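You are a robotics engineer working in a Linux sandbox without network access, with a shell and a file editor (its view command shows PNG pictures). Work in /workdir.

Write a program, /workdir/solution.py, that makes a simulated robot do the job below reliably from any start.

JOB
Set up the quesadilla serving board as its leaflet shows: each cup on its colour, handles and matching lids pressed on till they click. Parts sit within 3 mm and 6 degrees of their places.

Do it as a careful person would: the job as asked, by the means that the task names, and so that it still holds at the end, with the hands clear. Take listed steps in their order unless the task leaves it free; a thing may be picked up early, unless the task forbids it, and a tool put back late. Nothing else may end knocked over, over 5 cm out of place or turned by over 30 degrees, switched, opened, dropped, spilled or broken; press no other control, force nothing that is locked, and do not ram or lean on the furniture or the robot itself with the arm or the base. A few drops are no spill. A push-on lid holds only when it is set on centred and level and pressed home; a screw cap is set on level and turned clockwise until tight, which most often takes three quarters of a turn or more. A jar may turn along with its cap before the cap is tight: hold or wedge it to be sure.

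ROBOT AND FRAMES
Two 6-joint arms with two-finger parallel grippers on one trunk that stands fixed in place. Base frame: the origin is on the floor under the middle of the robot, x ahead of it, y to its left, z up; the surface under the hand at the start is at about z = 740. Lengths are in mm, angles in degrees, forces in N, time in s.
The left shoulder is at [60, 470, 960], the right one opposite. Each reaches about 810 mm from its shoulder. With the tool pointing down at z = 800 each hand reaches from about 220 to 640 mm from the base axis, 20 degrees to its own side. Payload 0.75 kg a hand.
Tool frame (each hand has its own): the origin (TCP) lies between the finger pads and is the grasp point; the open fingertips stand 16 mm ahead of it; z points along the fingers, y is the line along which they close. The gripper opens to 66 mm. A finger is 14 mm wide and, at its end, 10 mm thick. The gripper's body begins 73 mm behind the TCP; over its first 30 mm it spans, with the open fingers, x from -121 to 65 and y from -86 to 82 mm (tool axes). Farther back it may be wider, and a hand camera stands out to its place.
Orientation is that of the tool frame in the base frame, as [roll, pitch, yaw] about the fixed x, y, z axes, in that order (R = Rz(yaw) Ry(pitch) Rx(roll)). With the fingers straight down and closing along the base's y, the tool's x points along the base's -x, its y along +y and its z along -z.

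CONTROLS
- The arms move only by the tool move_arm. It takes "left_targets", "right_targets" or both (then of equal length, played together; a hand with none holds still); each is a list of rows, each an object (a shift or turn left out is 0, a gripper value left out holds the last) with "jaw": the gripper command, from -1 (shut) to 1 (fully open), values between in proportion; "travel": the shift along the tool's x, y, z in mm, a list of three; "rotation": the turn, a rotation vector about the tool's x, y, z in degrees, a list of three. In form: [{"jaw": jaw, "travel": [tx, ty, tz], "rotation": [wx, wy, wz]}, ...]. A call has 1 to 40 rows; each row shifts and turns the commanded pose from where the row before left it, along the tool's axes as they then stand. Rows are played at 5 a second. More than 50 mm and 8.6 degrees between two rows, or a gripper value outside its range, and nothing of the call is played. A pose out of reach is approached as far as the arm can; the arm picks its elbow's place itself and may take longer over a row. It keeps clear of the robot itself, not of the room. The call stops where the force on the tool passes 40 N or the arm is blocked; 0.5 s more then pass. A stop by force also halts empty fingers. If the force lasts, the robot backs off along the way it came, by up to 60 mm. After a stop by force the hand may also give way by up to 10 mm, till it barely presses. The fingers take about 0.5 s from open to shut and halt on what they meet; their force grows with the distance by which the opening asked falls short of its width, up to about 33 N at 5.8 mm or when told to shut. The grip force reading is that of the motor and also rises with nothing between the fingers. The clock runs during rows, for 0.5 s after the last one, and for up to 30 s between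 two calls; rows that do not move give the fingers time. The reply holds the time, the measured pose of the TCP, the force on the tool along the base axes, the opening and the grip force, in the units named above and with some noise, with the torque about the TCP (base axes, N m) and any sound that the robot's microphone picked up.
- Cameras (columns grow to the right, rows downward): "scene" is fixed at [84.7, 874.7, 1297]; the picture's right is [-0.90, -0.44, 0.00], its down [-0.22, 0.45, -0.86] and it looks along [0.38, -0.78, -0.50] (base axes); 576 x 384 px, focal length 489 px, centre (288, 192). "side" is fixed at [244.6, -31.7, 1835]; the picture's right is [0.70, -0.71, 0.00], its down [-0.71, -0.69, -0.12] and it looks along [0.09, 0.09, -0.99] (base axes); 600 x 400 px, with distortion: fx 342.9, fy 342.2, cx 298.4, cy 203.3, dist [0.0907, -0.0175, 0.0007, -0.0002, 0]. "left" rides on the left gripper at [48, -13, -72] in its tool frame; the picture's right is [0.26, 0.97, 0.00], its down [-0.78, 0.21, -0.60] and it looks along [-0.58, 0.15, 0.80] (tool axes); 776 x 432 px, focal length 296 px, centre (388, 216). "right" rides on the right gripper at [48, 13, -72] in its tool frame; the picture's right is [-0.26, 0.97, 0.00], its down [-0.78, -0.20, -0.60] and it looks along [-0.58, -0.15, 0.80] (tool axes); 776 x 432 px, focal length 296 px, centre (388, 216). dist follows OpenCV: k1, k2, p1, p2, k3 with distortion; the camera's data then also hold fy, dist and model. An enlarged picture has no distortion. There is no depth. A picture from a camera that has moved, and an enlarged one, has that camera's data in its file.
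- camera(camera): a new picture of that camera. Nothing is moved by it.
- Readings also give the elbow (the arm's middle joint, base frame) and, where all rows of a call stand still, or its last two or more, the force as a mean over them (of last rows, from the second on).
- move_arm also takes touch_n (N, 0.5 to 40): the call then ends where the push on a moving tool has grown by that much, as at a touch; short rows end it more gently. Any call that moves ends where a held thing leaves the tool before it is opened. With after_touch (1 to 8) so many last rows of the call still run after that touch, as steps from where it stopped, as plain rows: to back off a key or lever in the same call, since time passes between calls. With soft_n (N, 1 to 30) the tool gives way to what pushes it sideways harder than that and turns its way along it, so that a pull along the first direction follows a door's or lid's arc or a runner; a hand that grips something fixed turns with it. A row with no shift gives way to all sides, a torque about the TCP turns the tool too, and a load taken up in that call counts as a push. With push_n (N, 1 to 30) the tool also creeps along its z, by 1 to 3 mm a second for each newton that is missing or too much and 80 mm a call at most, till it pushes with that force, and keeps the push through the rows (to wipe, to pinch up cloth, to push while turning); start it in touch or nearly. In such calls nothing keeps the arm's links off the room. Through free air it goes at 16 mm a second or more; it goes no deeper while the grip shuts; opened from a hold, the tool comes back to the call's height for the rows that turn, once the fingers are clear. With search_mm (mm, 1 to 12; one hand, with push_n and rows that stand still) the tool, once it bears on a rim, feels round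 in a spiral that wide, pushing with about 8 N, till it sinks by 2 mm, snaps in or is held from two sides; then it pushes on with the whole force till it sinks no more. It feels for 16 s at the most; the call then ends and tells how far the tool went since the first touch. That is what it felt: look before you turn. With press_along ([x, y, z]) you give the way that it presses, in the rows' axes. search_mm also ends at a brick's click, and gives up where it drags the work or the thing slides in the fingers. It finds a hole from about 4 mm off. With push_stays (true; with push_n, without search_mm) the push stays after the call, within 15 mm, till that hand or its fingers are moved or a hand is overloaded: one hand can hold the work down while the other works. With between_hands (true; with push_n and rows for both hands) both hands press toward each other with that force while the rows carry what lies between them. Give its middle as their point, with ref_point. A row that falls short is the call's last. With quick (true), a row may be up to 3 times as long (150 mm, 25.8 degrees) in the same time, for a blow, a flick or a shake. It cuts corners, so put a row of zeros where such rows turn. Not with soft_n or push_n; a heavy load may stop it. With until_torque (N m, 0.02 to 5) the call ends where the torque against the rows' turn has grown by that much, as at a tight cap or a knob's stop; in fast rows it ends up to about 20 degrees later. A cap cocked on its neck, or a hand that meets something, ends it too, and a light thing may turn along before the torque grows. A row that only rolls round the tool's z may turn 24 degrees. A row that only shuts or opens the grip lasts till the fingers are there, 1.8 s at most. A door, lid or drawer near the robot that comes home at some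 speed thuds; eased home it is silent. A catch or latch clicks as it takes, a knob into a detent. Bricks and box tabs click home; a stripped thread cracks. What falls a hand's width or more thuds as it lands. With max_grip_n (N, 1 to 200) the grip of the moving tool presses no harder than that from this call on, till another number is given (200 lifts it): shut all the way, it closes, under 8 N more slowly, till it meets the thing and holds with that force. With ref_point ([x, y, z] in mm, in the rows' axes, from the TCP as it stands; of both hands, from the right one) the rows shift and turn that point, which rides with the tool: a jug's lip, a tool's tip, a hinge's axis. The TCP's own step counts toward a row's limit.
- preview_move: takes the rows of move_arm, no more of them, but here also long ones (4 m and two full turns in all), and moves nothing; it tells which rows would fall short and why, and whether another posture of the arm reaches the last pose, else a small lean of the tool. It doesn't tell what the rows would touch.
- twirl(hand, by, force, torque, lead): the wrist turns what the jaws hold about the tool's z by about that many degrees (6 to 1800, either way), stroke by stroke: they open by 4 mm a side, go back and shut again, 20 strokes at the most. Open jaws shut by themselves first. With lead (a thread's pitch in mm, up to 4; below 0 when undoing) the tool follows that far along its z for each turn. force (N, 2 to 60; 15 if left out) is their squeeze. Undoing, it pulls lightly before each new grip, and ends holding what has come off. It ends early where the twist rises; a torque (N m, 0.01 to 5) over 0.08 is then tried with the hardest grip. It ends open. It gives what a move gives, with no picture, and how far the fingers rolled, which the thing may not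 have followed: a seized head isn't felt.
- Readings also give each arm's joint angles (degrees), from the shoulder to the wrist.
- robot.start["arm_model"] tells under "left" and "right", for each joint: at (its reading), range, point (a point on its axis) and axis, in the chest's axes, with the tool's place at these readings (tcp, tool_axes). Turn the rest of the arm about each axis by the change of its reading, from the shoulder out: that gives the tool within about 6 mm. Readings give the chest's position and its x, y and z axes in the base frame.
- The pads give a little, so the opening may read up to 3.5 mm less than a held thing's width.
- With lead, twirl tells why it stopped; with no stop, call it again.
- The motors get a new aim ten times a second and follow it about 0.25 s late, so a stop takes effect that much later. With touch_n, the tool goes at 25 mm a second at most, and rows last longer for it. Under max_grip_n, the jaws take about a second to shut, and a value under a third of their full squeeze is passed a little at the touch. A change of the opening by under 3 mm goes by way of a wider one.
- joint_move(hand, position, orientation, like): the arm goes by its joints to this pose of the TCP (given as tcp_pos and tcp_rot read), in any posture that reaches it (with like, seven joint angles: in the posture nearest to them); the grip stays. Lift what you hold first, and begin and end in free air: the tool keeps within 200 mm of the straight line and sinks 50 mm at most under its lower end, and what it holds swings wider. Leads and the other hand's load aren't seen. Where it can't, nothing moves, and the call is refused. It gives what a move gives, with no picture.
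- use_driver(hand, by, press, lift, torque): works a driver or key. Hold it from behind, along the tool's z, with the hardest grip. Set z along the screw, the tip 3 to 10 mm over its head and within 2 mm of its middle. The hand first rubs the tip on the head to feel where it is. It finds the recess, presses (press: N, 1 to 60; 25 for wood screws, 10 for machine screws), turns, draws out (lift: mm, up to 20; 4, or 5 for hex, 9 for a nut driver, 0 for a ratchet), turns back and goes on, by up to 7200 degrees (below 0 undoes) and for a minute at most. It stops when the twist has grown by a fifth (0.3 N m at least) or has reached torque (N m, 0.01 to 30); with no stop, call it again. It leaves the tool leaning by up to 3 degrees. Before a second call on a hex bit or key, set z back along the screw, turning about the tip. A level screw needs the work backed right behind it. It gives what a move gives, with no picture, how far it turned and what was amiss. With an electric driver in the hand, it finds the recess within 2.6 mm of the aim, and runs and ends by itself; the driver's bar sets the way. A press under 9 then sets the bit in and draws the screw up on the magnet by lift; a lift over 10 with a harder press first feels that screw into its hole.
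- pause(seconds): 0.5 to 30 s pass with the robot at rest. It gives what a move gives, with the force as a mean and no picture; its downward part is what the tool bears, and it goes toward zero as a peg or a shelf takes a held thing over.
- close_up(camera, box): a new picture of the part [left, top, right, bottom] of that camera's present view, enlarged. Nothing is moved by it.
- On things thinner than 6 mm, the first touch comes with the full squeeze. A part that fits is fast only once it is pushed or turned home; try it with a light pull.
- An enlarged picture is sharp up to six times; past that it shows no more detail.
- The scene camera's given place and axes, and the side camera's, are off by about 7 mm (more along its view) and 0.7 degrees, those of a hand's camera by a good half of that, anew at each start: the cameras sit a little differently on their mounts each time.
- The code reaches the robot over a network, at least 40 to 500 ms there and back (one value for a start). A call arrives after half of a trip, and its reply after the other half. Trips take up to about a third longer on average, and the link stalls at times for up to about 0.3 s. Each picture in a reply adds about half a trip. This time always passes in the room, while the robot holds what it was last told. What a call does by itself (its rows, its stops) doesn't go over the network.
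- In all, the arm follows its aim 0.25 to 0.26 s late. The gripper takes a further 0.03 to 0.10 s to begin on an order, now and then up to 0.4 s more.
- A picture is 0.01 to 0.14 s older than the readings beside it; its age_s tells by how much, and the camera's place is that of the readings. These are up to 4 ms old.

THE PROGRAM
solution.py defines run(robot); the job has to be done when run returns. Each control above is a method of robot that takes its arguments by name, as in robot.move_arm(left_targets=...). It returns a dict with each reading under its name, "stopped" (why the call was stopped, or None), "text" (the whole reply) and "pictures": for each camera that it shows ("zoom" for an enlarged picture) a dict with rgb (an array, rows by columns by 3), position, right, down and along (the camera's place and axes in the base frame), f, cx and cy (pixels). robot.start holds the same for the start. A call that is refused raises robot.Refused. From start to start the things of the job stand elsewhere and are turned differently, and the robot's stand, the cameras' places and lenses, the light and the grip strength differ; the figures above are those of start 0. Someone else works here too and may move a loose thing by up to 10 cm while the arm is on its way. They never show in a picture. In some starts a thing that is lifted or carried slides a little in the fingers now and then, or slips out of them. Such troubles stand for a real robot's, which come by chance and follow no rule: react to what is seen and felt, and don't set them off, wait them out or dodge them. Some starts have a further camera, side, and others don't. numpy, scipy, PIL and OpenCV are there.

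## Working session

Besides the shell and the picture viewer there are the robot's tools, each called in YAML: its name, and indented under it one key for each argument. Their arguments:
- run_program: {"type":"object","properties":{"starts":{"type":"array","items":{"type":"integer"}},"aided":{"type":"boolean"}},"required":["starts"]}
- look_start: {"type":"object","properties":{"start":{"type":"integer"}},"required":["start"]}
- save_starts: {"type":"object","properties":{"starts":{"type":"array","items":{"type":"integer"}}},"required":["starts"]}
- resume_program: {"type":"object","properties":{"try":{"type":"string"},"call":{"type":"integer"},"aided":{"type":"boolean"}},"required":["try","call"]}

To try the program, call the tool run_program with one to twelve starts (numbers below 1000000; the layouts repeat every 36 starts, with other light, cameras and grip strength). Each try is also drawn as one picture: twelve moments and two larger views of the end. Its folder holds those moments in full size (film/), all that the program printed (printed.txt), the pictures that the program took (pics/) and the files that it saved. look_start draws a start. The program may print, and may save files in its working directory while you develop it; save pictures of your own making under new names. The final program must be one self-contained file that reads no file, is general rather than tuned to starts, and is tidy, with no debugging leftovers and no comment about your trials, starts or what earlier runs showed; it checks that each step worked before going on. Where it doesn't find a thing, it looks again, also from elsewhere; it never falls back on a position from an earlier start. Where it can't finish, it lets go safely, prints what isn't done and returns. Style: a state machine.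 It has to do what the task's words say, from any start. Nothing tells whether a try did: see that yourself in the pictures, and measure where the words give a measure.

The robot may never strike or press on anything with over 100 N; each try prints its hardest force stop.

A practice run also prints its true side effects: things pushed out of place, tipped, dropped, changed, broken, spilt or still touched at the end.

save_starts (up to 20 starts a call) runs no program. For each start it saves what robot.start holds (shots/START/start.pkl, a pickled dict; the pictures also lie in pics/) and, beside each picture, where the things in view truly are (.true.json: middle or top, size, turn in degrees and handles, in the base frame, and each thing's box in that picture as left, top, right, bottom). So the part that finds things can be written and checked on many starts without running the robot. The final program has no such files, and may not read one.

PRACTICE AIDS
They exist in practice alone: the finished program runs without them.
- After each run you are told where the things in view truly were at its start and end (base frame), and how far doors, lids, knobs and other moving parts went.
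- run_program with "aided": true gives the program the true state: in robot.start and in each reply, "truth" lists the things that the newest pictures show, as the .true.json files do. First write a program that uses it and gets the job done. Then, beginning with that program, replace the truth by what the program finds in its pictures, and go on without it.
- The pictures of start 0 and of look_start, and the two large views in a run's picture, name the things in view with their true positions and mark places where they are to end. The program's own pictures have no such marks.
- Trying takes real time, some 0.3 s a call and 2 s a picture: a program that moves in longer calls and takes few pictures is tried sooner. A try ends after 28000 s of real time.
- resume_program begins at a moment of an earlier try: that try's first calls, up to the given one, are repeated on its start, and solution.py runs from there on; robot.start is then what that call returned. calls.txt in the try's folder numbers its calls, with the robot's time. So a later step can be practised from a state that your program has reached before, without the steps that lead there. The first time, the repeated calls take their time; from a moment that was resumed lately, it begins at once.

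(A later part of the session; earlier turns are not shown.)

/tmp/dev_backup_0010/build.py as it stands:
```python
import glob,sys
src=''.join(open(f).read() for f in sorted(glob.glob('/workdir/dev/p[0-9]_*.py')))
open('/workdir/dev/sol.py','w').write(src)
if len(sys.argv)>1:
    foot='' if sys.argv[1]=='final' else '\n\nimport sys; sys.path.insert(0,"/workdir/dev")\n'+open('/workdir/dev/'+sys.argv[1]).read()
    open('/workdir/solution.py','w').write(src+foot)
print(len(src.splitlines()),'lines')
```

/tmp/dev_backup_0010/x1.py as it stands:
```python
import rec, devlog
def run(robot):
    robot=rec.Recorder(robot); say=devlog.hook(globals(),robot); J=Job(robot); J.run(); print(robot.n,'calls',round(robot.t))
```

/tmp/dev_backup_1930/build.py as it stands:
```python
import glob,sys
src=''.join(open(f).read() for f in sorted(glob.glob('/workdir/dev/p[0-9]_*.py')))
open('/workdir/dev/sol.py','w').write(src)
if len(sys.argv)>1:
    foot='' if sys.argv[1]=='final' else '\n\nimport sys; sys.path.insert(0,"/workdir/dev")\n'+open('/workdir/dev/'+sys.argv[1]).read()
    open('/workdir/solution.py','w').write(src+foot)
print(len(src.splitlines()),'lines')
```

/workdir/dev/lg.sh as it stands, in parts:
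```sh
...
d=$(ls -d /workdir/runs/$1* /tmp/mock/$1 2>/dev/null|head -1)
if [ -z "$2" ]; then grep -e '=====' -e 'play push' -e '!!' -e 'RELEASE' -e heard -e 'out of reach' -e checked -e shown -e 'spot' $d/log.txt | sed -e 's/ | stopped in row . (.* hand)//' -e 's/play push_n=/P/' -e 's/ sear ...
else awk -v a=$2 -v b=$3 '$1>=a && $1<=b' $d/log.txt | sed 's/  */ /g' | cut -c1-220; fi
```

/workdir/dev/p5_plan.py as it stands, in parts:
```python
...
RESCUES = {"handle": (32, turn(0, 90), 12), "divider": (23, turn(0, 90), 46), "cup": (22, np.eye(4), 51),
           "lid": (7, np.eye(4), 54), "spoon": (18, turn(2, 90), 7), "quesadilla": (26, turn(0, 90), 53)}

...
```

run_program:
  starts: [112,113,114,115,116,117,118,119]
  aided: true

```text
start 112: the program ran to its end; ended at 1131 s after 553 calls; force stops 0; side effects: none; picture: runs/028_start112/film.png
truly, at the start (base frame, mm): serving board middle [386.0, 115.0, 757.0], turned -92.0 degrees; divider middle [382.0, 452.0, 769.0], turned -97.0 degrees; divider middle [378.0, 423.0, 769.0], turned -97.0 degrees; divider middle [375.0, 393.0, 769.0], turned -97.0 degrees; divider middle [371.0, 363.0, 769.0], turned -97.0 degrees; divider middle [367.0, 333.0, 769.0], turned -97.0 degrees; dip spoon middle [302.0, 453.0, 786.0], turned -97.0 degrees; dip spoon middle [295.0, 403.0, 786.0], turned -97.0 degrees; dip spoon middle [289.0, 353.0, 786.0], turned -97.0 degrees; toasted quesadilla middle [523.0, 439.0, 770.0], turned -88.0 degrees; toasted quesadilla middle [696.0, 416.0, 766.0], turned 111.0 degrees; toasted quesadilla middle [531.0, 234.0, 766.0], turned 179.0 degrees; toasted quesadilla middle [656.0, 228.0, 766.0], turned -7.0 degrees; salsa cup middle [569.0, 66.0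, 757.0], turned 132.0 degrees; sour cream cup middle [418.0, -124.0, 757.0], turned 50.0 degrees; guacamole cup middle [295.0, -120.0, 757.0], turned 125.0 degrees
truly, at the end (base frame, mm): serving board middle [386.0, 115.0, 757.0], turned -92.0 degrees; divider middle [389.0, 198.0, 775.0], turned -92.0 degrees; divider middle [390.0, 227.0, 775.0], turned -92.0 degrees; divider middle [387.0, 170.0, 775.0], turned -93.0 degrees; divider middle [387.0, 141.0, 775.0], turned -92.0 degrees; divider middle [386.0, 112.0, 775.0], turned -92.0 degrees; dip spoon middle [296.0, 453.0, 786.0], turned -97.0 degrees; dip spoon middle [290.0, 403.0, 786.0], turned -97.0 degrees; dip spoon middle [284.0, 354.0, 786.0], turned -97.0 degrees; toasted quesadilla middle [385.0, 126.0, 790.0], turned -92.0 degrees; toasted quesadilla middle [408.0, 79.0, 771.0], turned 43.0 degrees; toasted quesadilla middle [386.0, 155.0, 790.0], turned -92.0 degrees; toasted quesadilla middle [447.0, 128.0, 794.0], turned 174.0 degrees; salsa cup middle [569.0, 66.0, 757.0], turned 132.0 degrees; sour cream cup middle [418.0, -124.0, 757.0], turned 50.0 degrees; guacamole cup middle [295.0, -120.0, 757.0], turned 125.0 degrees
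212 SHOW: the left arm did not get there: the held thing left the tool
272 SHOW: the left arm did not get there: the held thing left the tool
296 SHOW: the left arm did not get there: the held thing left the tool
426 ALIGN: the left arm did not get there: the held thing left the tool
460 ALIGN: the left arm did not get there: the held thing left the tool
484 SHOW: the left arm did not get there: the held thing left the tool
496 CHOOSE: no way found to bring a quesadilla to its place
507 CHOOSE: no way found to bring a quesadilla to its place
518 CHOOSE: no way found to bring a quesadilla to its place
529 CHOOSE: no way found to bring a quesadilla to its place
552 Not done: a quesadilla is not in its place.
552 Not done: a quesadilla is not in its place.
553 553 calls 881

start 113: the program ran to its end; ended at 1010 s after 461 calls; force stops 0; side effects: none; picture: runs/028_start113/film.png
truly, at the start (base frame, mm): serving board middle [398.0, 77.0, 757.0], turned -89.0 degrees; divider middle [425.0, 416.0, 769.0], turned -86.0 degrees; divider middle [427.0, 386.0, 769.0], turned -86.0 degrees; divider middle [430.0, 356.0, 769.0], turned -86.0 degrees; divider middle [432.0, 326.0, 769.0], turned -86.0 degrees; divider middle [434.0, 296.0, 769.0], turned -86.0 degrees; dip spoon middle [346.0, 400.0, 786.0], turned -86.0 degrees; dip spoon middle [350.0, 350.0, 786.0], turned -86.0 degrees; dip spoon middle [353.0, 300.0, 786.0], turned -86.0 degrees; toasted quesadilla middle [550.0, 386.0, 770.0], turned -90.0 degrees; toasted quesadilla middle [608.0, 196.0, 766.0], turned 35.0 degrees; toasted quesadilla middle [263.0, 160.0, 766.0], turned 3.0 degrees; toasted quesadilla middle [550.0, 284.0, 770.0], turned -90.0 degrees; salsa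 cup middle [414.0, -264.0, 757.0], turned 56.0 degrees; sour cream cup middle [554.0, -56.0, 757.0], turned 97.0 degrees; guacamole cup middle [350.0, -178.0, 757.0], turned 66.0 degrees
truly, at the end (base frame, mm): serving board middle [397.0, 77.0, 757.0], turned -89.0 degrees; divider middle [398.0, 73.0, 775.0], turned -89.0 degrees; divider middle [397.0, 102.0, 775.0], turned -89.0 degrees; divider middle [397.0, 131.0, 775.0], turned -89.0 degrees; divider middle [396.0, 160.0, 775.0], turned -89.0 degrees; divider middle [396.0, 189.0, 775.0], turned -88.0 degrees; dip spoon middle [342.0, 400.0, 786.0], turned -85.0 degrees; dip spoon middle [346.0, 350.0, 786.0], turned -85.0 degrees; dip spoon middle [351.0, 300.0, 786.0], turned -85.0 degrees; toasted quesadilla middle [395.0, 175.0, 790.0], turned -89.0 degrees; toasted quesadilla middle [396.0, 146.0, 790.0], turned 91.0 degrees; toasted quesadilla middle [397.0, 88.0, 790.0], turned 91.0 degrees; toasted quesadilla middle [396.0, 117.0, 790.0], turned -89.0 degrees; salsa cup middle [414.0, -264.0, 757.0], turned 56.0 degrees; sour cream cup middle [554.0, -56.0, 757.0], turned 97.0 degrees; guacamole cup middle [350.0, -178.0, 757.0], turned 66.0 degrees
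184 INSERT: the divider does not go down into its place
227 SHOW: the left arm did not get there: the held thing left the tool
394 SHOW: the left arm did not get there: the held thing left the tool
427 ALIGN: the quesadilla seems to have moved in the fingers
461 461 calls 784

start 114: the program ran to its end; ended at 1199 s after 609 calls; force stops 0; side effects: s half0 was dropped, not set down; s half1 was dropped, not set down; s half3 was dropped, not set down; picture: runs/028_start114/film.png
truly, at the start (base frame, mm): serving board middle [412.0, 18.0, 757.0], turned -92.0 degrees; divider middle [380.0, 356.0, 769.0], turned -89.0 degrees; divider middle [380.0, 326.0, 769.0], turned -89.0 degrees; divider middle [380.0, 296.0, 769.0], turned -89.0 degrees; divider middle [381.0, 266.0, 769.0], turned -89.0 degrees; divider middle [381.0, 236.0, 769.0], turned -89.0 degrees; dip spoon middle [300.0, 345.0, 786.0], turned -89.0 degrees; dip spoon middle [300.0, 295.0, 786.0], turned -89.0 degrees; dip spoon middle [301.0, 245.0, 786.0], turned -89.0 degrees; toasted quesadilla middle [648.0, 121.0, 766.0], turned -149.0 degrees; toasted quesadilla middle [645.0, 284.0, 770.0], turned -92.0 degrees; toasted quesadilla middle [491.0, 287.0, 766.0], turned 173.0 degrees; toasted quesadilla middle [563.0, -66.0, 766.0], turned 153.0 degrees; salsa cup middle [483.0, -227.0, 757.0], turned 77.0 degrees; sour cream cup middle [298.0, -335.0, 757.0], turned -52.0 degrees; guacamole cup middle [311.0, -206.0, 757.0], turned -152.0 degrees
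truly, at the end (base frame, mm): serving board middle [411.0, 20.0, 757.0], turned -92.0 degrees; divider middle [416.0, 132.0, 775.0], turned -92.0 degrees; divider middle [414.0, 103.0, 775.0], turned -91.0 degrees; divider middle [413.0, 45.0, 775.0], turned -92.0 degrees; divider middle [414.0, 74.0, 775.0], turned -92.0 degrees; divider middle [411.0, 16.0, 775.0], turned -92.0 degrees; dip spoon middle [299.0, 348.0, 786.0], turned -89.0 degrees; dip spoon middle [300.0, 298.0, 786.0], turned -89.0 degrees; dip spoon middle [301.0, 248.0, 786.0], turned -89.0 degrees; toasted quesadilla middle [415.0, 117.0, 790.0], turned -92.0 degrees; toasted quesadilla middle [412.0, 59.0, 790.0], turned -92.0 degrees; toasted quesadilla middle [412.0, 31.0, 790.0], turned -92.0 degrees; toasted quesadilla middle [414.0, 88.0, 790.0], turned -92.0 degrees; salsa cup middle [483.0, -227.0, 757.0], turned 77.0 degrees; sour cream cup middle [298.0, -335.0, 757.0], turned -52.0 degrees; guacamole cup middle [311.0, -206.0, 757.0], turned -152.0 degrees
186 INSERT: the divider does not go down into its place
270 SHOW: the left arm did not get there: the held thing left the tool
294 SHOW: the left arm did not get there: the held thing left the tool
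354 SHOW: the left arm did not get there: the held thing left the tool
387 ALIGN: the left arm did not get there: the held thing left the tool
453 SHOW: the right arm did not get there: the held thing left the tool
487 ALIGN: the right arm did not get there: the held thing left the tool
609 609 calls 929

start 115: the program ran to its end; ended at 1751 s after 780 calls; force stops 0; side effects: none; picture: runs/028_start115/film.png
truly, at the start (base frame, mm): serving board middle [388.0, 127.0, 757.0], turned -87.0 degrees; divider middle [413.0, 448.0, 769.0], turned -93.0 degrees; divider middle [412.0, 418.0, 769.0], turned -93.0 degrees; divider middle [410.0, 388.0, 769.0], turned -93.0 degrees; divider middle [408.0, 358.0, 769.0], turned -93.0 degrees; divider middle [407.0, 328.0, 769.0], turned -93.0 degrees; dip spoon middle [333.0, 442.0, 786.0], turned -93.0 degrees; dip spoon middle [330.0, 392.0, 786.0], turned -93.0 degrees; dip spoon middle [327.0, 342.0, 786.0], turned -93.0 degrees; toasted quesadilla middle [565.0, 441.0, 770.0], turned -90.0 degrees; toasted quesadilla middle [564.0, 407.0, 770.0], turned -90.0 degrees; toasted quesadilla middle [564.0, 373.0, 770.0], turned -90.0 degrees; toasted quesadilla middle [648.0, 362.0, 766.0], turned -177.0 degrees; salsa cup middle [488.0, -141.0, 757.0], turned 32.0 degrees; sour cream cup middle [581.0, -22.0, 757.0], turned -6.0 degrees; guacamole cup middle [306.0, -132.0, 757.0], turned -131.0 degrees
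truly, at the end (base frame, mm): serving board middle [387.0, 128.0, 757.0], turned -87.0 degrees; divider middle [388.0, 124.0, 775.0], turned -86.0 degrees; divider middle [386.0, 153.0, 775.0], turned -87.0 degrees; divider middle [384.0, 181.0, 775.0], turned -86.0 degrees; divider middle [382.0, 210.0, 775.0], turned -86.0 degrees; divider middle [381.0, 239.0, 775.0], turned -87.0 degrees; dip spoon middle [329.0, 443.0, 786.0], turned -93.0 degrees; dip spoon middle [326.0, 393.0, 786.0], turned -93.0 degrees; dip spoon middle [324.0, 343.0, 786.0], turned -93.0 degrees; toasted quesadilla middle [386.0, 138.0, 790.0], turned -87.0 degrees; toasted quesadilla middle [410.0, -152.0, 747.0], turned -94.0 degrees; toasted quesadilla middle [385.0, 168.0, 790.0], turned -87.0 degrees; toasted quesadilla middle [457.0, 139.0, 790.0], turned -162.0 degrees; salsa cup middle [488.0, -141.0, 757.0], turned 32.0 degrees; sour cream cup middle [581.0, -22.0, 757.0], turned -6.0 degrees; guacamole cup middle [306.0, -132.0, 757.0], turned -131.0 degrees
199 SHOW: the left arm did not get there: the held thing left the tool
309 ALIGN: the left arm did not get there: the held thing left the tool
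343 ALIGN: the left arm did not get there: the held thing left the tool
355 CHOOSE: no way found to bring a quesadilla to its place
408 ALIGN: the right arm did not get there: the held thing left the tool
429 GRASP: the fingers missed the quesadilla
457 GRASP: the fingers missed the quesadilla
481 GRASP: the fingers missed the quesadilla
504 GRASP: the fingers missed the quesadilla
527 GRASP: the fingers missed the quesadilla
550 GRASP: the fingers missed the quesadilla
573 GRASP: the fingers missed the quesadilla
596 GRASP: the fingers missed the quesadilla
624 GRASP: the fingers missed the quesadilla
753 CHOOSE: no way found to bring a quesadilla to its place
764 CHOOSE: no way found to bring a quesadilla to its place
779 Not done: a quesadilla is not in its place.
779 Not done: a quesadilla is not in its place.
780 780 calls 1256

start 116: the program ran to its end; ended at 915 s after 462 calls; force stops 0; side effects: none; picture: runs/028_start116/film.png
truly, at the start (base frame, mm): serving board middle [424.0, 83.0, 757.0], turned -88.0 degrees; divider middle [448.0, 414.0, 769.0], turned -91.0 degrees; divider middle [447.0, 384.0, 769.0], turned -91.0 degrees; divider middle [447.0, 354.0, 769.0], turned -91.0 degrees; divider middle [447.0, 324.0, 769.0], turned -91.0 degrees; divider middle [446.0, 294.0, 769.0], turned -91.0 degrees; dip spoon middle [367.0, 405.0, 786.0], turned -91.0 degrees; dip spoon middle [367.0, 355.0, 786.0], turned -91.0 degrees; dip spoon middle [367.0, 305.0, 786.0], turned -91.0 degrees; toasted quesadilla middle [598.0, 438.0, 766.0], turned 93.0 degrees; toasted quesadilla middle [685.0, 321.0, 766.0], turned -12.0 degrees; toasted quesadilla middle [600.0, 318.0, 770.0], turned -90.0 degrees; toasted quesadilla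 middle [600.0, 284.0, 770.0], turned -90.0 degrees; salsa cup middle [502.0, -141.0, 757.0], turned -126.0 degrees; sour cream cup middle [654.0, 78.0, 757.0], turned 120.0 degrees; guacamole cup middle [373.0, -135.0, 757.0], turned 174.0 degrees
truly, at the end (base frame, mm): serving board middle [424.0, 83.0, 757.0], turned -88.0 degrees; divider middle [425.0, 79.0, 775.0], turned -88.0 degrees; divider middle [424.0, 108.0, 775.0], turned -88.0 degrees; divider middle [423.0, 137.0, 775.0], turned -88.0 degrees; divider middle [423.0, 166.0, 775.0], turned -88.0 degrees; divider middle [421.0, 195.0, 775.0], turned -88.0 degrees; dip spoon middle [361.0, 406.0, 786.0], turned -91.0 degrees; dip spoon middle [361.0, 356.0, 786.0], turned -90.0 degrees; dip spoon middle [360.0, 306.0, 786.0], turned -90.0 degrees; toasted quesadilla middle [423.0, 95.0, 790.0], turned 92.0 degrees; toasted quesadilla middle [421.0, 181.0, 790.0], turned -89.0 degrees; toasted quesadilla middle [414.0, 45.0, 771.0], turned -86.0 degrees; toasted quesadilla middle [422.0, 123.0, 790.0], turned -88.0 degrees; salsa cup middle [502.0, -141.0, 757.0], turned -126.0 degrees; sour cream cup middle [654.0, 78.0, 757.0], turned 120.0 degrees; guacamole cup middle [373.0, -142.0, 757.0], turned 171.0 degrees
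253 ALIGN: the left arm did not get there: the held thing left the tool
326 ALIGN: the left arm did not get there: the held thing left the tool
372 SHOW: the right arm did not get there: the held thing left the tool
424 CHOOSE: no way found to bring a quesadilla to its place
435 CHOOSE: no way found to bring a quesadilla to its place
446 CHOOSE: no way found to bring a quesadilla to its place
461 Not done: a quesadilla is not in its place.
462 462 calls 723

start 117: the program ran to its end; ended at 599 s after 244 calls; force stops 0; side effects: s spoon2 on the floor; picture: runs/028_start117/film.png
truly, at the start (base frame, mm): serving board middle [425.0, 54.0, 757.0], turned -90.0 degrees; divider middle [424.0, 418.0, 769.0], turned -91.0 degrees; divider middle [423.0, 388.0, 769.0], turned -91.0 degrees; divider middle [423.0, 358.0, 769.0], turned -91.0 degrees; divider middle [423.0, 328.0, 769.0], turned -91.0 degrees; divider middle [422.0, 298.0, 769.0], turned -91.0 degrees; dip spoon middle [344.0, 409.0, 786.0], turned -91.0 degrees; dip spoon middle [343.0, 359.0, 786.0], turned -91.0 degrees; dip spoon middle [342.0, 309.0, 786.0], turned -91.0 degrees; toasted quesadilla middle [504.0, 329.0, 766.0], turned 176.0 degrees; toasted quesadilla middle [664.0, 73.0, 766.0], turned 102.0 degrees; toasted quesadilla middle [616.0, 294.0, 770.0], turned -95.0 degrees; toasted quesadilla middle [614.0, 260.0, 770.0], turned -95.0 degrees; salsa cup middle [474.0, -155.0, 757.0], turned 87.0 degrees; sour cream cup middle [723.0, -178.0, 757.0], turned 117.0 degrees; guacamole cup middle [393.0, -208.0, 757.0], turned 129.0 degrees
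truly, at the end (base frame, mm): serving board middle [425.0, 54.0, 757.0], turned -90.0 degrees; divider middle [425.0, 417.0, 769.0], turned -90.0 degrees; divider middle [425.0, 387.0, 769.0], turned -90.0 degrees; divider middle [425.0, 357.0, 769.0], turned -90.0 degrees; divider middle [425.0, 327.0, 769.0], turned -90.0 degrees; divider middle [425.0, 297.0, 769.0], turned -90.0 degrees; dip spoon middle [373.0, 1.0, 767.0], turned -175.0 degrees; dip spoon middle [421.0, -38.0, 768.0], turned 161.0 degrees; dip spoon middle [-58.0, 586.0, 4.0], turned -67.0 degrees; toasted quesadilla middle [504.0, 329.0, 766.0], turned 176.0 degrees; toasted quesadilla middle [664.0, 73.0, 766.0], turned 102.0 degrees; toasted quesadilla middle [616.0, 294.0, 770.0], turned -95.0 degrees; toasted quesadilla middle [614.0, 260.0, 770.0], turned -95.0 degrees; salsa cup middle [474.0, -155.0, 757.0], turned 87.0 degrees; sour cream cup middle [723.0, -178.0, 757.0], turned 117.0 degrees; guacamole cup middle [393.0, -208.0, 757.0], turned 129.0 degrees
67 ALIGN: the left arm did not get there: the held thing left the tool
91 ALIGN: the left arm did not get there: the held thing left the tool
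115 ALIGN: the left arm did not get there: the held thing left the tool
127 CHOOSE: no way found to bring a spoon to its place
162 CHOOSE: no way found to bring a spoon to its place
189 CHOOSE: no way found to bring a spoon to its place
216 CHOOSE: no way found to bring a spoon to its place
243 Not done: a spoon is not in its place.
243 Not done: a spoon is not in its place.
243 Not done: a spoon is not in its place.
244 244 calls 416

start 118: the program ran to its end; ended at 1048 s after 453 calls; force stops 0; side effects: none; picture: runs/028_start118/film.png
truly, at the start (base frame, mm): serving board middle [399.0, -68.0, 757.0], turned -90.0 degrees; divider middle [383.0, 246.0, 769.0], turned -94.0 degrees; divider middle [381.0, 216.0, 769.0], turned -94.0 degrees; divider middle [379.0, 186.0, 769.0], turned -94.0 degrees; divider middle [377.0, 156.0, 769.0], turned -94.0 degrees; divider middle [375.0, 126.0, 769.0], turned -94.0 degrees; dip spoon middle [302.0, 241.0, 786.0], turned -94.0 degrees; dip spoon middle [299.0, 191.0, 786.0], turned -94.0 degrees; dip spoon middle [296.0, 141.0, 786.0], turned -94.0 degrees; toasted quesadilla middle [534.0, 286.0, 766.0], turned 97.0 degrees; toasted quesadilla middle [589.0, 178.0, 770.0], turned -88.0 degrees; toasted quesadilla middle [590.0, 144.0, 770.0], turned -88.0 degrees; toasted quesadilla middle [591.0, 110.0, 770.0], turned -88.0 degrees; salsa cup middle [385.0, -282.0, 757.0], turned 98.0 degrees; sour cream cup middle [678.0, -366.0, 757.0], turned 177.0 degrees; guacamole cup middle [301.0, -335.0, 757.0], turned -107.0 degrees
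truly, at the end (base frame, mm): serving board middle [399.0, -68.0, 757.0], turned -90.0 degrees; divider middle [378.0, 237.0, 769.0], turned -92.0 degrees; divider middle [377.0, 207.0, 769.0], turned -92.0 degrees; divider middle [376.0, 177.0, 769.0], turned -92.0 degrees; divider middle [375.0, 148.0, 769.0], turned -92.0 degrees; divider middle [373.0, 118.0, 769.0], turned -92.0 degrees; dip spoon middle [522.0, -143.0, 756.0], turned 145.0 degrees; dip spoon middle [557.0, -143.0, 744.0], turned 63.0 degrees; dip spoon middle [419.0, -56.0, 768.0], turned -144.0 degrees; toasted quesadilla middle [534.0, 286.0, 766.0], turned 97.0 degrees; toasted quesadilla middle [589.0, 178.0, 770.0], turned -88.0 degrees; toasted quesadilla middle [590.0, 144.0, 770.0], turned -88.0 degrees; toasted quesadilla middle [591.0, 110.0, 770.0], turned -88.0 degrees; salsa cup middle [385.0, -282.0, 757.0], turned 98.0 degrees; sour cream cup middle [678.0, -366.0, 757.0], turned 177.0 degrees; guacamole cup middle [301.0, -335.0, 757.0], turned -107.0 degrees
64 ALIGN: the right arm did not get there: the held thing left the tool
88 ALIGN: the right arm did not get there: the held thing left the tool
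109 GRASP: the fingers missed the spoon
169 ALIGN: the right arm did not get there: the held thing left the tool
190 GRASP: the fingers missed the spoon
200 CHOOSE: no way found to bring a spoon to its place
441 CHOOSE: no way found to bring a spoon to its place
452 Not done: a spoon is not in its place.
452 Not done: a spoon is not in its place.
452 Not done: a spoon is not in its place.
453 453 calls 718

start 119: the program ran to its end; ended at 1014 s after 435 calls; force stops 0; side effects: none; picture: runs/028_start119/film.png
truly, at the start (base frame, mm): serving board middle [379.0, 26.0, 757.0], turned -92.0 degrees; divider middle [393.0, 347.0, 769.0], turned -89.0 degrees; divider middle [394.0, 317.0, 769.0], turned -89.0 degrees; divider middle [394.0, 287.0, 769.0], turned -89.0 degrees; divider middle [395.0, 257.0, 769.0], turned -89.0 degrees; divider middle [395.0, 227.0, 769.0], turned -89.0 degrees; dip spoon middle [313.0, 335.0, 786.0], turned -89.0 degrees; dip spoon middle [314.0, 285.0, 786.0], turned -89.0 degrees; dip spoon middle [315.0, 235.0, 786.0], turned -89.0 degrees; toasted quesadilla middle [590.0, 129.0, 766.0], turned 163.0 degrees; toasted quesadilla middle [544.0, 139.0, 766.0], turned -2.0 degrees; toasted quesadilla middle [477.0, 312.0, 766.0], turned -175.0 degrees; toasted quesadilla middle [641.0, 280.0, 766.0], turned -7.0 degrees; salsa cup middle [681.0, -189.0, 757.0], turned -114.0 degrees; sour cream cup middle [562.0, -254.0, 757.0], turned -4.0 degrees; guacamole cup middle [321.0, -221.0, 757.0], turned -166.0 degrees
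truly, at the end (base frame, mm): serving board middle [379.0, 26.0, 757.0], turned -92.0 degrees; divider middle [394.0, 347.0, 769.0], turned -89.0 degrees; divider middle [395.0, 317.0, 769.0], turned -90.0 degrees; divider middle [395.0, 287.0, 769.0], turned -89.0 degrees; divider middle [395.0, 257.0, 769.0], turned -89.0 degrees; divider middle [396.0, 227.0, 769.0], turned -89.0 degrees; dip spoon middle [344.0, 306.0, 762.0], turned 81.0 degrees; dip spoon middle [403.0, 16.0, 768.0], turned -162.0 degrees; dip spoon middle [377.0, 34.0, 768.0], turned 175.0 degrees; toasted quesadilla middle [590.0, 129.0, 766.0], turned 163.0 degrees; toasted quesadilla middle [544.0, 139.0, 766.0], turned -2.0 degrees; toasted quesadilla middle [477.0, 312.0, 766.0], turned -175.0 degrees; toasted quesadilla middle [641.0, 280.0, 766.0], turned -7.0 degrees; salsa cup middle [681.0, -189.0, 757.0], turned -114.0 degrees; sour cream cup middle [562.0, -254.0, 757.0], turned -4.0 degrees; guacamole cup middle [321.0, -221.0, 757.0], turned -166.0 degrees
67 ALIGN: the left arm did not get there: the held thing left the tool
90 ALIGN: the left arm did not get there: the held thing left the tool
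114 ALIGN: the left arm did not get there: the held thing left the tool
250 GRASP: the fingers missed the spoon
273 GRASP: the fingers missed the spoon
295 GRASP: the fingers missed the spoon
420 CHOOSE: no way found to bring a spoon to its place
434 Not done: a spoon is not in its place.
434 Not done: a spoon is not in its place.
434 Not done: a spoon is not in its place.
435 435 calls 679
```

```bash
cd /workdir/dev; for s in 112 115 116 114; do echo == $s; grep -e spot_fallen -e PASS_ON -e both -e '====. ques' -e '!!' -e DROP -e 'max_grip_n=15' /workdir/runs/028_start$s/log.txt | sed -e 's/\] lean \([0-9]*\) .*TRUE.*/] lean \1/' -e 's/  */ /g' -e 's/quesadilla/Q/g' -e 's/ F \[.*//' | grep -v 'left the tool' | cut -c1-100 | head -42; done
```

```text
== 112
198 ===== Q from [531.7 439.1 741.5] to [-10.5 0.0] left cost 0.9 lean 0 open 25
208 play max_grip_n=15 [535.3 438.2 795.6] op 13.2 grip 15.6
212 DROP Q row 1 from [529.9 437.0 784.9] hand now [529.6 436.4 851.8]
224 spot_fallen Q 0.69[530.8 437.3 770.1] lean 4
224 ===== Q from [528.7 437.1 744.3] to [-10.5 0.0] left cost 0.9 lean 0 open 25
232 play max_grip_n=15 [532.5 437.8 793.7] op 13.3 grip 15.6
260 ===== Q from [536.9 234.2 740.5] to [-39.5 0.0] left cost 2.9 lean 0 open 25
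268 play max_grip_n=15 [539.4 228.8 796.8] op 13.7 grip 12.3
272 DROP Q row 1 from [538.7 232.7 787.0] hand now [539.1 232.4 854.5]
284 spot_fallen Q 0.78[537.7 230.7 767.4] lean 1
284 ===== Q from [537.8 231.4 741.6] to [-39.5 0.0] left cost 2.9 lean 0 open 25
292 play max_grip_n=15 [539.6 227.4 795.4] op 13.2 grip 15.4
296 DROP Q row 13 from [539.7 230.2 784.0] hand now [449.2 125.9 877.4]
308 spot_fallen Q 0.63[490.5 164.5 770.6] lean 87
308 ===== Q from [476.6 142.8 769.3] to [-39.5 0.0] left cost 3.2 lean 90 open 66
316 play max_grip_n=15 [492.8 162.3 783.8] op 47.8 grip 15.0
318 -- PASS_ON
326 both 104 sup 0.56 seen 234 [ 0.1 9.5 -0.7 3.9 -2.7 5.8]
328 both 105 sup 0.53 seen 231 [-0.9 -1.6 -1.8 -1.3 0.9 1.1]
333 play max_grip_n=15 [402.5 -36.1 984.0] op 14.7 grip 12.1
366 ===== Q from [322.7 200.6 764.4] to [-39.5 0.0] left cost 3.3 lean 16 open 25
377 play max_grip_n=15 [323.3 195.1 816.0] op 13.4 grip 16.1
405 ===== Q from [702.4 414.4 741.0] to [-68.5 0.0] left cost 6.3 lean 32 open 25
413 play max_grip_n=15 [699.1 412.2 793.9] op 13.3 grip 15.5
426 DROP Q row 2 from [424.6 89.1 885.9] hand now [403.4 158.0 859.8]
438 spot_fallen Q 0.65[414.5 76.7 770.6] lean 91
438 ===== Q from [661.4 225.6 741.0] to [-97.5 0.0] left cost 12.8 lean 32 open 47
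446 play max_grip_n=15 [658.2 234.5 791.1] op 13.3 grip 15.9
460 DROP Q row 30 from [423.8 85.5 906.2] hand now [397.7 210.7 853.1]
472 spot_fallen Q 0.69[379.3 216.8 790.1] lean 21
472 ===== Q from [378.5 207.4 766.0] to [-97.5 0.0] left cost 5.3 lean 0 open 25
480 play max_grip_n=15 [384.4 225.1 817.0] op 13.3 grip 15.2
484 DROP Q row 5 from [376.0 206.0 810.0] hand now [419.9 90.2 880.0]
496 spot_fallen Q 0.22[469.3 143.9 789.3] lean 124
496 !! CHOOSE: no way found to bring a Q to its place
507 spot_fallen Q 0.56[422.8 79.5 774.6] lean 97
507 spot_fallen Q 0.28[381.7 130.5 836.7] lean 7
507 !! CHOOSE: no way found to bring a Q to its place
518 spot_fallen Q 0.66[415.7 77.4 771.5] lean 90
518 spot_fallen Q 0.30[404.7 145.7 829.2] lean 33
518 !! CHOOSE: no way found to bring a Q to its place
529 spot_fallen Q 0.69[416.1 77.2 771.3] lean 90
== 115
185 ===== Q from [569.0 440.9 742.0] to [-10.5 0.0] left cost 2.7 lean 0 open 25
195 play max_grip_n=15 [569.8 439.3 794.4] op 13.5 grip 12.4
199 DROP Q row 7 from [564.9 438.5 786.6] hand now [496.4 279.4 862.6]
211 spot_fallen Q 0.72[519.2 331.5 769.2] lean 1
211 ===== Q from [519.7 331.1 743.3] to [-10.5 0.0] left cost 2.2 lean 0 open 25
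219 play max_grip_n=15 [523.6 331.4 794.6] op 13.8 grip 11.8
252 ===== Q from [564.2 372.9 742.4] to [-39.5 0.0] left cost 3.2 lean 0 open 25
260 play max_grip_n=15 [568.1 373.6 793.9] op 13.4 grip 13.0
288 ===== Q from [564.0 406.7 742.3] to [-68.5 0.0] left cost 3.4 lean 0 open 25
296 play max_grip_n=15 [569.9 406.2 793.5] op 13.5 grip 15.7
309 DROP Q row 4 from [418.4 88.4 884.9] hand now [382.9 196.8 850.1]
321 spot_fallen Q 0.69[460.4 228.1 771.6] lean 85
321 ===== Q from [647.7 359.3 741.7] to [-68.5 0.0] left cost 6.7 lean 16 open 25
329 play max_grip_n=15 [648.4 363.5 791.3] op 13.6 grip 12.4
343 DROP Q row 23 from [417.8 87.8 901.1] hand now [390.3 172.6 862.4]
355 spot_fallen Q 0.38[450.1 215.4 805.7] lean 129
355 !! CHOOSE: no way found to bring a Q to its place
366 spot_fallen Q 0.55[461.3 229.0 771.8] lean 83
366 spot_fallen Q 0.27[736.8 164.9 786.2] lean 114
366 ===== Q from [486.3 235.2 769.0] to [-68.5 0.0] left cost 4.5 lean 90 open 66
374 play max_grip_n=15 [464.1 224.7 781.6] op 48.0 grip 14.4
376 -- PASS_ON
383 both 128 sup 0.75 seen 215 [ 0.7 -1.9 0.4 -1.1 0.1 0.5]
385 both 129 sup 0.73 seen 203 [-0.1 -0.7 -0.3 -0.2 -0.2 0.1]
390 play max_grip_n=15 [413.5 -33.4 983.7] op 14.1 grip 14.6
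408 DROP Q row 1 from [416.7 -93.1 882.4] hand now [403.7 -51.9 877.7]
420 spot_fallen Q 0.58[ 413.9 -125.3 749.3] lean 89
420 spot_fallen Q 0.36[463.3 125.6 796.7] lean 137
420 ===== Q from [414.7 -99.4 749.1] to [-97.5 0.0] right cost 4.7 lean 90 open 66
428 play max_grip_n=15 [ 420.8 -123.5 763.6] op 46.7 grip 13.5
429 !! GRASP: the fingers missed the Q
443 spot_fallen Q 0.63[ 416.1 -123.1 752.3] lean 83
443 spot_fallen Q 0.19[691.5 26.6 804.8] lean 60
443 ===== Q from [415.0 -97.4 749.2] to [-97.5 0.0] right cost 1.9 lean 90 open 66
456 play max_grip_n=15 [ 416.3 -122.0 762.6] op 46.2 grip 14.6
457 !! GRASP: the fingers missed the Q
471 spot_fallen Q 0.64[ 416.3 -123.1 750.2] lean 86
471 spot_fallen Q 0.20[702.0 33.5 793.3] lean 65
471 ===== Q from [414.9 -97.3 748.5] to [-97.5 0.0] right cost 3.6 lean 90 open 66
480 play max_grip_n=15 [ 420.8 -124.4 761.8] op 46.8 grip 14.2
481 !! GRASP: the fingers missed the Q
495 spot_fallen Q 0.61[ 416.2 -123.8 752.2] lean 83
== 116
192 ===== Q from [597.3 435.3 741.0] to [-10.5 0.0] left cost 2.1 lean 0 open 25
202 play max_grip_n=15 [601.1 435.2 793.7] op 13.6 grip 12.7
232 ===== Q from [600.4 317.1 741.4] to [-39.5 0.0] left cost 4.3 lean 8 open 25
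240 play max_grip_n=15 [604.2 316.1 795.5] op 13.6 grip 14.6
253 DROP Q row 1 from [421.0 86.8 886.1] hand now [421.5 89.4 886.7]
265 spot_fallen Q 0.78[412.5 42.8 770.8] lean 90
265 ===== Q from [600.7 282.8 741.3] to [-39.5 0.0] left cost 4.0 lean 8 open 25
273 play max_grip_n=15 [605.6 282.7 795.9] op 13.3 grip 14.8
303 ===== Q from [684.0 320.5 741.1] to [-97.5 0.0] left cost 16.4 lean 24 open 47
312 play max_grip_n=15 [679.3 325.0 790.0] op 13.3 grip 15.1
326 DROP Q row 19 from [420.9 84.9 911.1] hand now [419.2 155.4 869.3]
338 spot_fallen Q 0.69[444.6 208.6 791.9] lean 127
338 ===== Q from [428.0 196.4 807.6] to [-97.5 0.0] left cost 5.0 lean 90 open 66
346 play max_grip_n=15 [452.2 210.8 801.7] op 47.7 grip 12.9
348 -- PASS_ON
356 both 125 sup 0.64 seen 175 [-1.1 6.0 -2.1 -1.1 -0.4 -1.2]
358 both 126 sup 0.71 seen 168 [0.6 0.9 0.3 0.4 0.3 0.1]
363 play max_grip_n=15 [421.7 -34.2 977.4] op 14.1 grip 13.9
372 DROP Q row 18 from [399.2 0.8 948.2] hand now [379.3 -64.9 885.2]
384 spot_fallen Q 0.79[377.6 -61.8 790.4] lean 1
384 ===== Q from [377.5 -62.6 764.6] to [-97.5 0.0] left cost 6.1 lean 24 open 25
395 play max_grip_n=15 [378.5 -60.6 815.5] op 13.3 grip 12.9
424 !! CHOOSE: no way found to bring a Q to its place
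435 spot_fallen Q 0.78[412.5 42.8 770.8] lean 89
435 !! CHOOSE: no way found to bring a Q to its place
446 spot_fallen Q 0.78[412.3 42.5 770.5] lean 90
446 !! CHOOSE: no way found to bring a Q to its place
457 spot_fallen Q 0.79[412.4 42.5 770.4] lean 90
461 !! Not done: a Q is not in its place.
462 !! 462 calls 723
== 114
186 !! INSERT: the divider does not go down into its place
220 ===== Q from [488.4 287.5 741.3] to [-10.5 0.0] left cost 1.5 lean 0 open 25
230 play max_grip_n=15 [487.7 283.1 793.8] op 13.4 grip 16.0
258 ===== Q from [642.9 282.9 741.3] to [-39.5 0.0] left cost 4.8 lean 16 open 25
266 play max_grip_n=15 [644.9 284.6 794.3] op 13.6 grip 15.3
270 DROP Q row 9 from [644.6 284.6 785.3] hand now [464.3 127.1 878.7]
282 spot_fallen Q 0.70[508.5 162.2 788.2] lean 1
282 ===== Q from [507.9 161.8 762.3] to [-39.5 0.0] left cost 4.1 lean 8 open 25
290 play max_grip_n=15 [512.4 162.6 816.5] op 13.2 grip 15.2
294 DROP Q row 2 from [508.6 163.4 807.8] hand now [473.4 133.6 863.7]
306 spot_fallen Q 0.70[508.3 163.3 787.7] lean 4
306 ===== Q from [506.2 162.7 761.9] to [-39.5 0.0] left cost 5.0 lean 24 open 25
314 play max_grip_n=15 [509.5 162.8 818.1] op 13.3 grip 15.9
342 ===== Q from [645.4 120.3 740.1] to [-97.5 0.0] left cost 8.2 lean 40 open 25
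350 play max_grip_n=15 [642.3 122.4 794.1] op 13.2 grip 15.6
354 DROP Q row 6 from [645.2 120.0 787.5] hand now [535.1 104.1 868.5]
366 spot_fallen Q 0.70[579.2 108.0 768.8] lean 3
366 ===== Q from [578.7 109.6 743.0] to [-97.5 0.0] left cost 4.7 lean 24 open 25
374 play max_grip_n=15 [576.5 107.8 795.7] op 13.4 grip 15.3
387 DROP Q row 1 from [421.2 89.3 912.5] hand now [417.6 101.9 883.4]
399 ===== Q from [420.6 88.9 763.1] to [-97.5 0.0] left cost 2.7 lean 0 open 20
409 play max_grip_n=15 [424.3 88.2 817.7] op 13.3 grip 12.2
438 ===== Q from [560.8 -68.8 739.5] to [-40.0 -72.0] RELAY right cost 1.7 lean 24 open 25
449 play max_grip_n=15 [560.1 -69.3 793.7] op 13.2 grip 15.7
453 DROP Q row 9 from [561.5 -69.0 783.2] hand now [458.6 -82.4 877.9]
465 spot_fallen Q 0.71[490.0 -75.1 789.3] lean 9
465 ===== Q from [486.2 -77.1 763.8] to [-40.0 -72.0] RELAY right cost 0.9 lean 24 open 25
474 play max_grip_n=15 [495.9 -71.9 811.3] op 13.0 grip 15.3
487 DROP Q row 1 from [421.4 -86.1 908.5] hand now [409.5 -65.5 900.9]
499 spot_fallen Q 0.69[426.2 -85.4 789.0] lean 9
499 ===== Q from [421.9 -85.4 763.6] to [-40.0 -72.0] RELAY right cost 0.6 lean 16 open 25
507 play max_grip_n=15 [435.8 -84.2 818.5] op 13.3 grip 15.7
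530 ===== Q from [ 493.0 -325.5 740.0] to [-40.0 -72.0] RELAY right cost 0.9 lean 16 open 25
539 play max_grip_n=15 [ 497.1 -325.7 793.3] op 13.3 grip 16.3
565 ===== Q from [336.5 60.4 763.9] to [-68.5 0.0] left cost 3.2 lean 0 open 25
576 play max_grip_n=15 [336.4 56.5 817.7] op 13.4 grip 16.1
609 !! 609 calls 929
```

```bash
cd /workdir/dev; for s in 117 118 119; do echo == $s; grep -e spot_fallen -e PASS_ON -e both -e '====' -e '!!' -e DROP -e 'max_grip_n=22' /workdir/runs/028_start$s/log.txt | sed -e 's/\] lean \([0-9]*\) .*TRUE.*/] lean \1/' -e 's/TRUE.*//' -e 's/  */ /g'  -e 's/ F \[.*//' | grep -v -e 'left the tool' -e 'spoon $' | cut -c1-100 | head -24; done; grep -h "spot_fallen" /workdir/runs/028_start117/log.txt | head -3 | cut -c1-400
```

```text
== 117
52 ===== spoon from [347.9 306.7 742.7] to [105.0 63.0] left cost 6.0 lean 48 open 31
63 play max_grip_n=22 [348.2 299.8 798.7] op 6.6 grip 20.7
67 DROP spoon row 7 from [346.5 305.9 786.6] hand now [332.1 225.2 848.3]
79 spot_fallen spoon 0.35[485.8 338.2 784.2] lean 55
79 ===== spoon from [349.3 354.9 743.2] to [105.0 63.0] left cost 6.0 lean 48 open 31
87 play max_grip_n=22 [351.0 347.1 798.9] op 6.6 grip 29.1
91 DROP spoon row 27 from [351.9 351.0 788.4] hand now [441.8 2.3 849.4]
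103 ===== spoon from [351.1 403.4 743.3] to [105.0 -63.0] RELAY left cost 1.2 lean 16 open 31
111 play max_grip_n=22 [352.7 403.8 798.0] op 6.8 grip 23.6
115 DROP spoon row 16 from [352.3 403.6 785.8] hand now [360.7 -27.0 845.2]
127 spot_fallen spoon 0.65[374.5 -4.2 769.3] lean 90
127 spot_fallen spoon 0.51[425.8 -31.3 770.1] lean 88
127 !! CHOOSE: no way found to bring a spoon to its place
138 spot_fallen spoon 0.28[634.2 61.5 781.6] lean 116
138 spot_fallen spoon 0.28[634.2 61.5 781.6] lean 116
138 spot_fallen spoon 0.28[634.2 61.5 781.6] lean 116
146 spot_fallen spoon 0.43[570.4 232.0 821.5] lean 69
146 spot_fallen spoon 0.43[570.4 232.0 821.5] lean 69
146 spot_fallen spoon 0.43[570.4 232.0 821.5] lean 69
154 spot_fallen spoon 0.51[375.9 -14.5 768.2] lean 91
154 spot_fallen spoon 0.54[426.7 -29.2 770.6] lean 87
162 spot_fallen spoon 0.48[784.1 22.4 771.3] lean 47
162 !! CHOOSE: no way found to bring a spoon to its place
173 spot_fallen spoon 0.36[782.6 126.8 804.4] lean 82
== 118
52 ===== spoon from [294.4 143.9 743.4] to [105.0 63.0] right cost 2.1 lean 32 open 31
60 play max_grip_n=22 [294.6 141.8 798.2] op 6.0 grip 25.1
64 DROP spoon row 9 from [295.9 144.3 783.5] hand now [406.4 -65.0 851.6]
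76 spot_fallen spoon 0.43[555.5 109.1 792.3] lean 23
76 ===== spoon from [298.3 194.5 744.3] to [105.0 63.0] right cost 5.2 lean 40 open 31
84 play max_grip_n=22 [296.3 189.2 803.3] op 6.4 grip 22.6
88 DROP spoon row 14 from [297.0 188.1 788.4] hand now [ 462.8 -172.8 848.3]
100 spot_fallen spoon 0.43[ 543.7 -137.7 750.1] lean 91
100 ===== spoon from [ 335.0 -170.7 748.0] to [105.0 63.0] right cost 0.0 lean 0 open 31
108 play max_grip_n=22 [ 328.8 -170.3 804.3] op 0.0 grip 26.2
109 !! GRASP: the fingers missed the spoon
123 spot_fallen spoon 0.54[418.8 -59.4 771.6] lean 82
123 ===== spoon from [299.5 240.9 744.3] to [ 50.0 -80.0] RELAY left cost 0.0 lean 0 open 31
134 play max_grip_n=22 [299.7 236.5 799.7] op 6.2 grip 28.6
152 ===== spoon from [295.7 140.0 743.4] to [105.0 63.0] right cost 2.3 lean 24 open 31
165 play max_grip_n=22 [295.8 134.8 797.9] op 6.5 grip 27.1
169 DROP spoon row 15 from [295.3 134.6 787.9] hand now [ 461.2 -171.9 835.6]
181 ===== spoon from [ 335.4 -170.7 747.9] to [105.0 63.0] right cost 1.5 lean 0 open 31
189 play max_grip_n=22 [ 327.1 -167.4 804.4] op 0.0 grip 3.7
190 !! GRASP: the fingers missed the spoon
200 !! CHOOSE: no way found to bring a spoon to its place
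211 spot_fallen spoon 0.13[627.7 204.3 768.2] lean 126
219 spot_fallen spoon 0.43[560.6 170.9 796.0] lean 93
227 spot_fallen spoon 0.39[723.8 -54.3 806.8] lean 62
== 119
52 ===== spoon from [318.5 334.1 744.4] to [105.0 63.0] left cost 4.7 lean 40 open 31
63 play max_grip_n=22 [319.2 338.5 799.9] op 6.5 grip 23.7
67 DROP spoon row 2 from [317.1 337.0 787.6] hand now [325.2 308.2 847.4]
77 spot_fallen spoon 0.44[536.8 160.9 758.6] lean 79
77 ===== spoon from [319.7 284.8 745.1] to [105.0 63.0] left cost 4.7 lean 40 open 31
86 play max_grip_n=22 [321.9 288.3 800.3] op 6.5 grip 25.0
90 DROP spoon row 11 from [319.4 286.4 786.0] hand now [409.8 4.6 843.7]
102 spot_fallen spoon 0.44[564.8 116.0 808.5] lean 119
102 spot_fallen spoon 0.44[564.8 116.0 808.5] lean 119
102 ===== spoon from [320.5 235.4 744.8] to [105.0 63.0] left cost 6.3 lean 40 open 31
110 play max_grip_n=22 [320.6 232.6 797.3] op 6.5 grip 25.0
114 DROP spoon row 17 from [319.4 235.7 788.9] hand now [389.8 61.8 846.1]
126 spot_fallen spoon 0.40[631.9 257.1 755.0] lean 78
126 spot_fallen spoon 0.40[631.9 257.1 755.0] lean 78
126 spot_fallen spoon 0.40[631.9 257.1 755.0] lean 78
134 spot_fallen spoon 0.34[497.7 129.4 824.5] lean 124
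134 spot_fallen spoon 0.34[497.7 129.4 824.5] lean 124
134 spot_fallen spoon 0.34[497.7 129.4 824.5] lean 124
142 spot_fallen spoon 0.44[747.0 -5.2 769.7] lean 51
142 spot_fallen spoon 0.44[747.0 -5.2 769.7] lean 51
142 spot_fallen spoon 0.44[747.0 -5.2 769.7] lean 51
150 spot_fallen spoon 0.37[531.0 146.1 813.1] lean 54
150 spot_fallen spoon 0.37[531.0 146.1 813.1] lean 54
150 spot_fallen spoon 0.37[531.0 146.1 813.1] lean 54
79 spot_fallen spoon 0.35[485.8 338.2 784.2] lean 55 0.33[481.8 336.5 793.9] lean 129 0.33[426.8 340.4 814.2] lean 124 TRUE [('dip s', [344.0, 408.0, 786.0], 0), ('dip s', [344.0, 358.0, 786.0], 0), ('dip s', [-58.0, 586.0, 4.0], 90)]
103 spot_fallen spoon  TRUE [('dip s', [345.0, 407.0, 786.0], 0), ('dip s', [421.0, -38.0, 768.0], 90), ('dip s', [-58.0, 586.0, 4.0], 90)]
103 spot_fallen spoon  TRUE [('dip s', [345.0, 407.0, 786.0], 0), ('dip s', [421.0, -38.0, 768.0], 90), ('dip s', [-58.0, 586.0, 4.0], 90)]
```

```bash
cd /workdir/dev; sed -i 's/"quesadilla": (26, turn(0, 90), 53)/"quesadilla": (26, turn(0, 90), 50)/' p5_plan.py; python build.py x1.py; rm -rf /tmp/dev_backup_0120; cp -r /workdir/dev /tmp/dev_backup_0120; df -h /workdir | tail -1; du -sh /workdir/runs
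```

```text
2202 lines
/dev/vda        252G   15G   67G  19% /
13G	/workdir/runs
```

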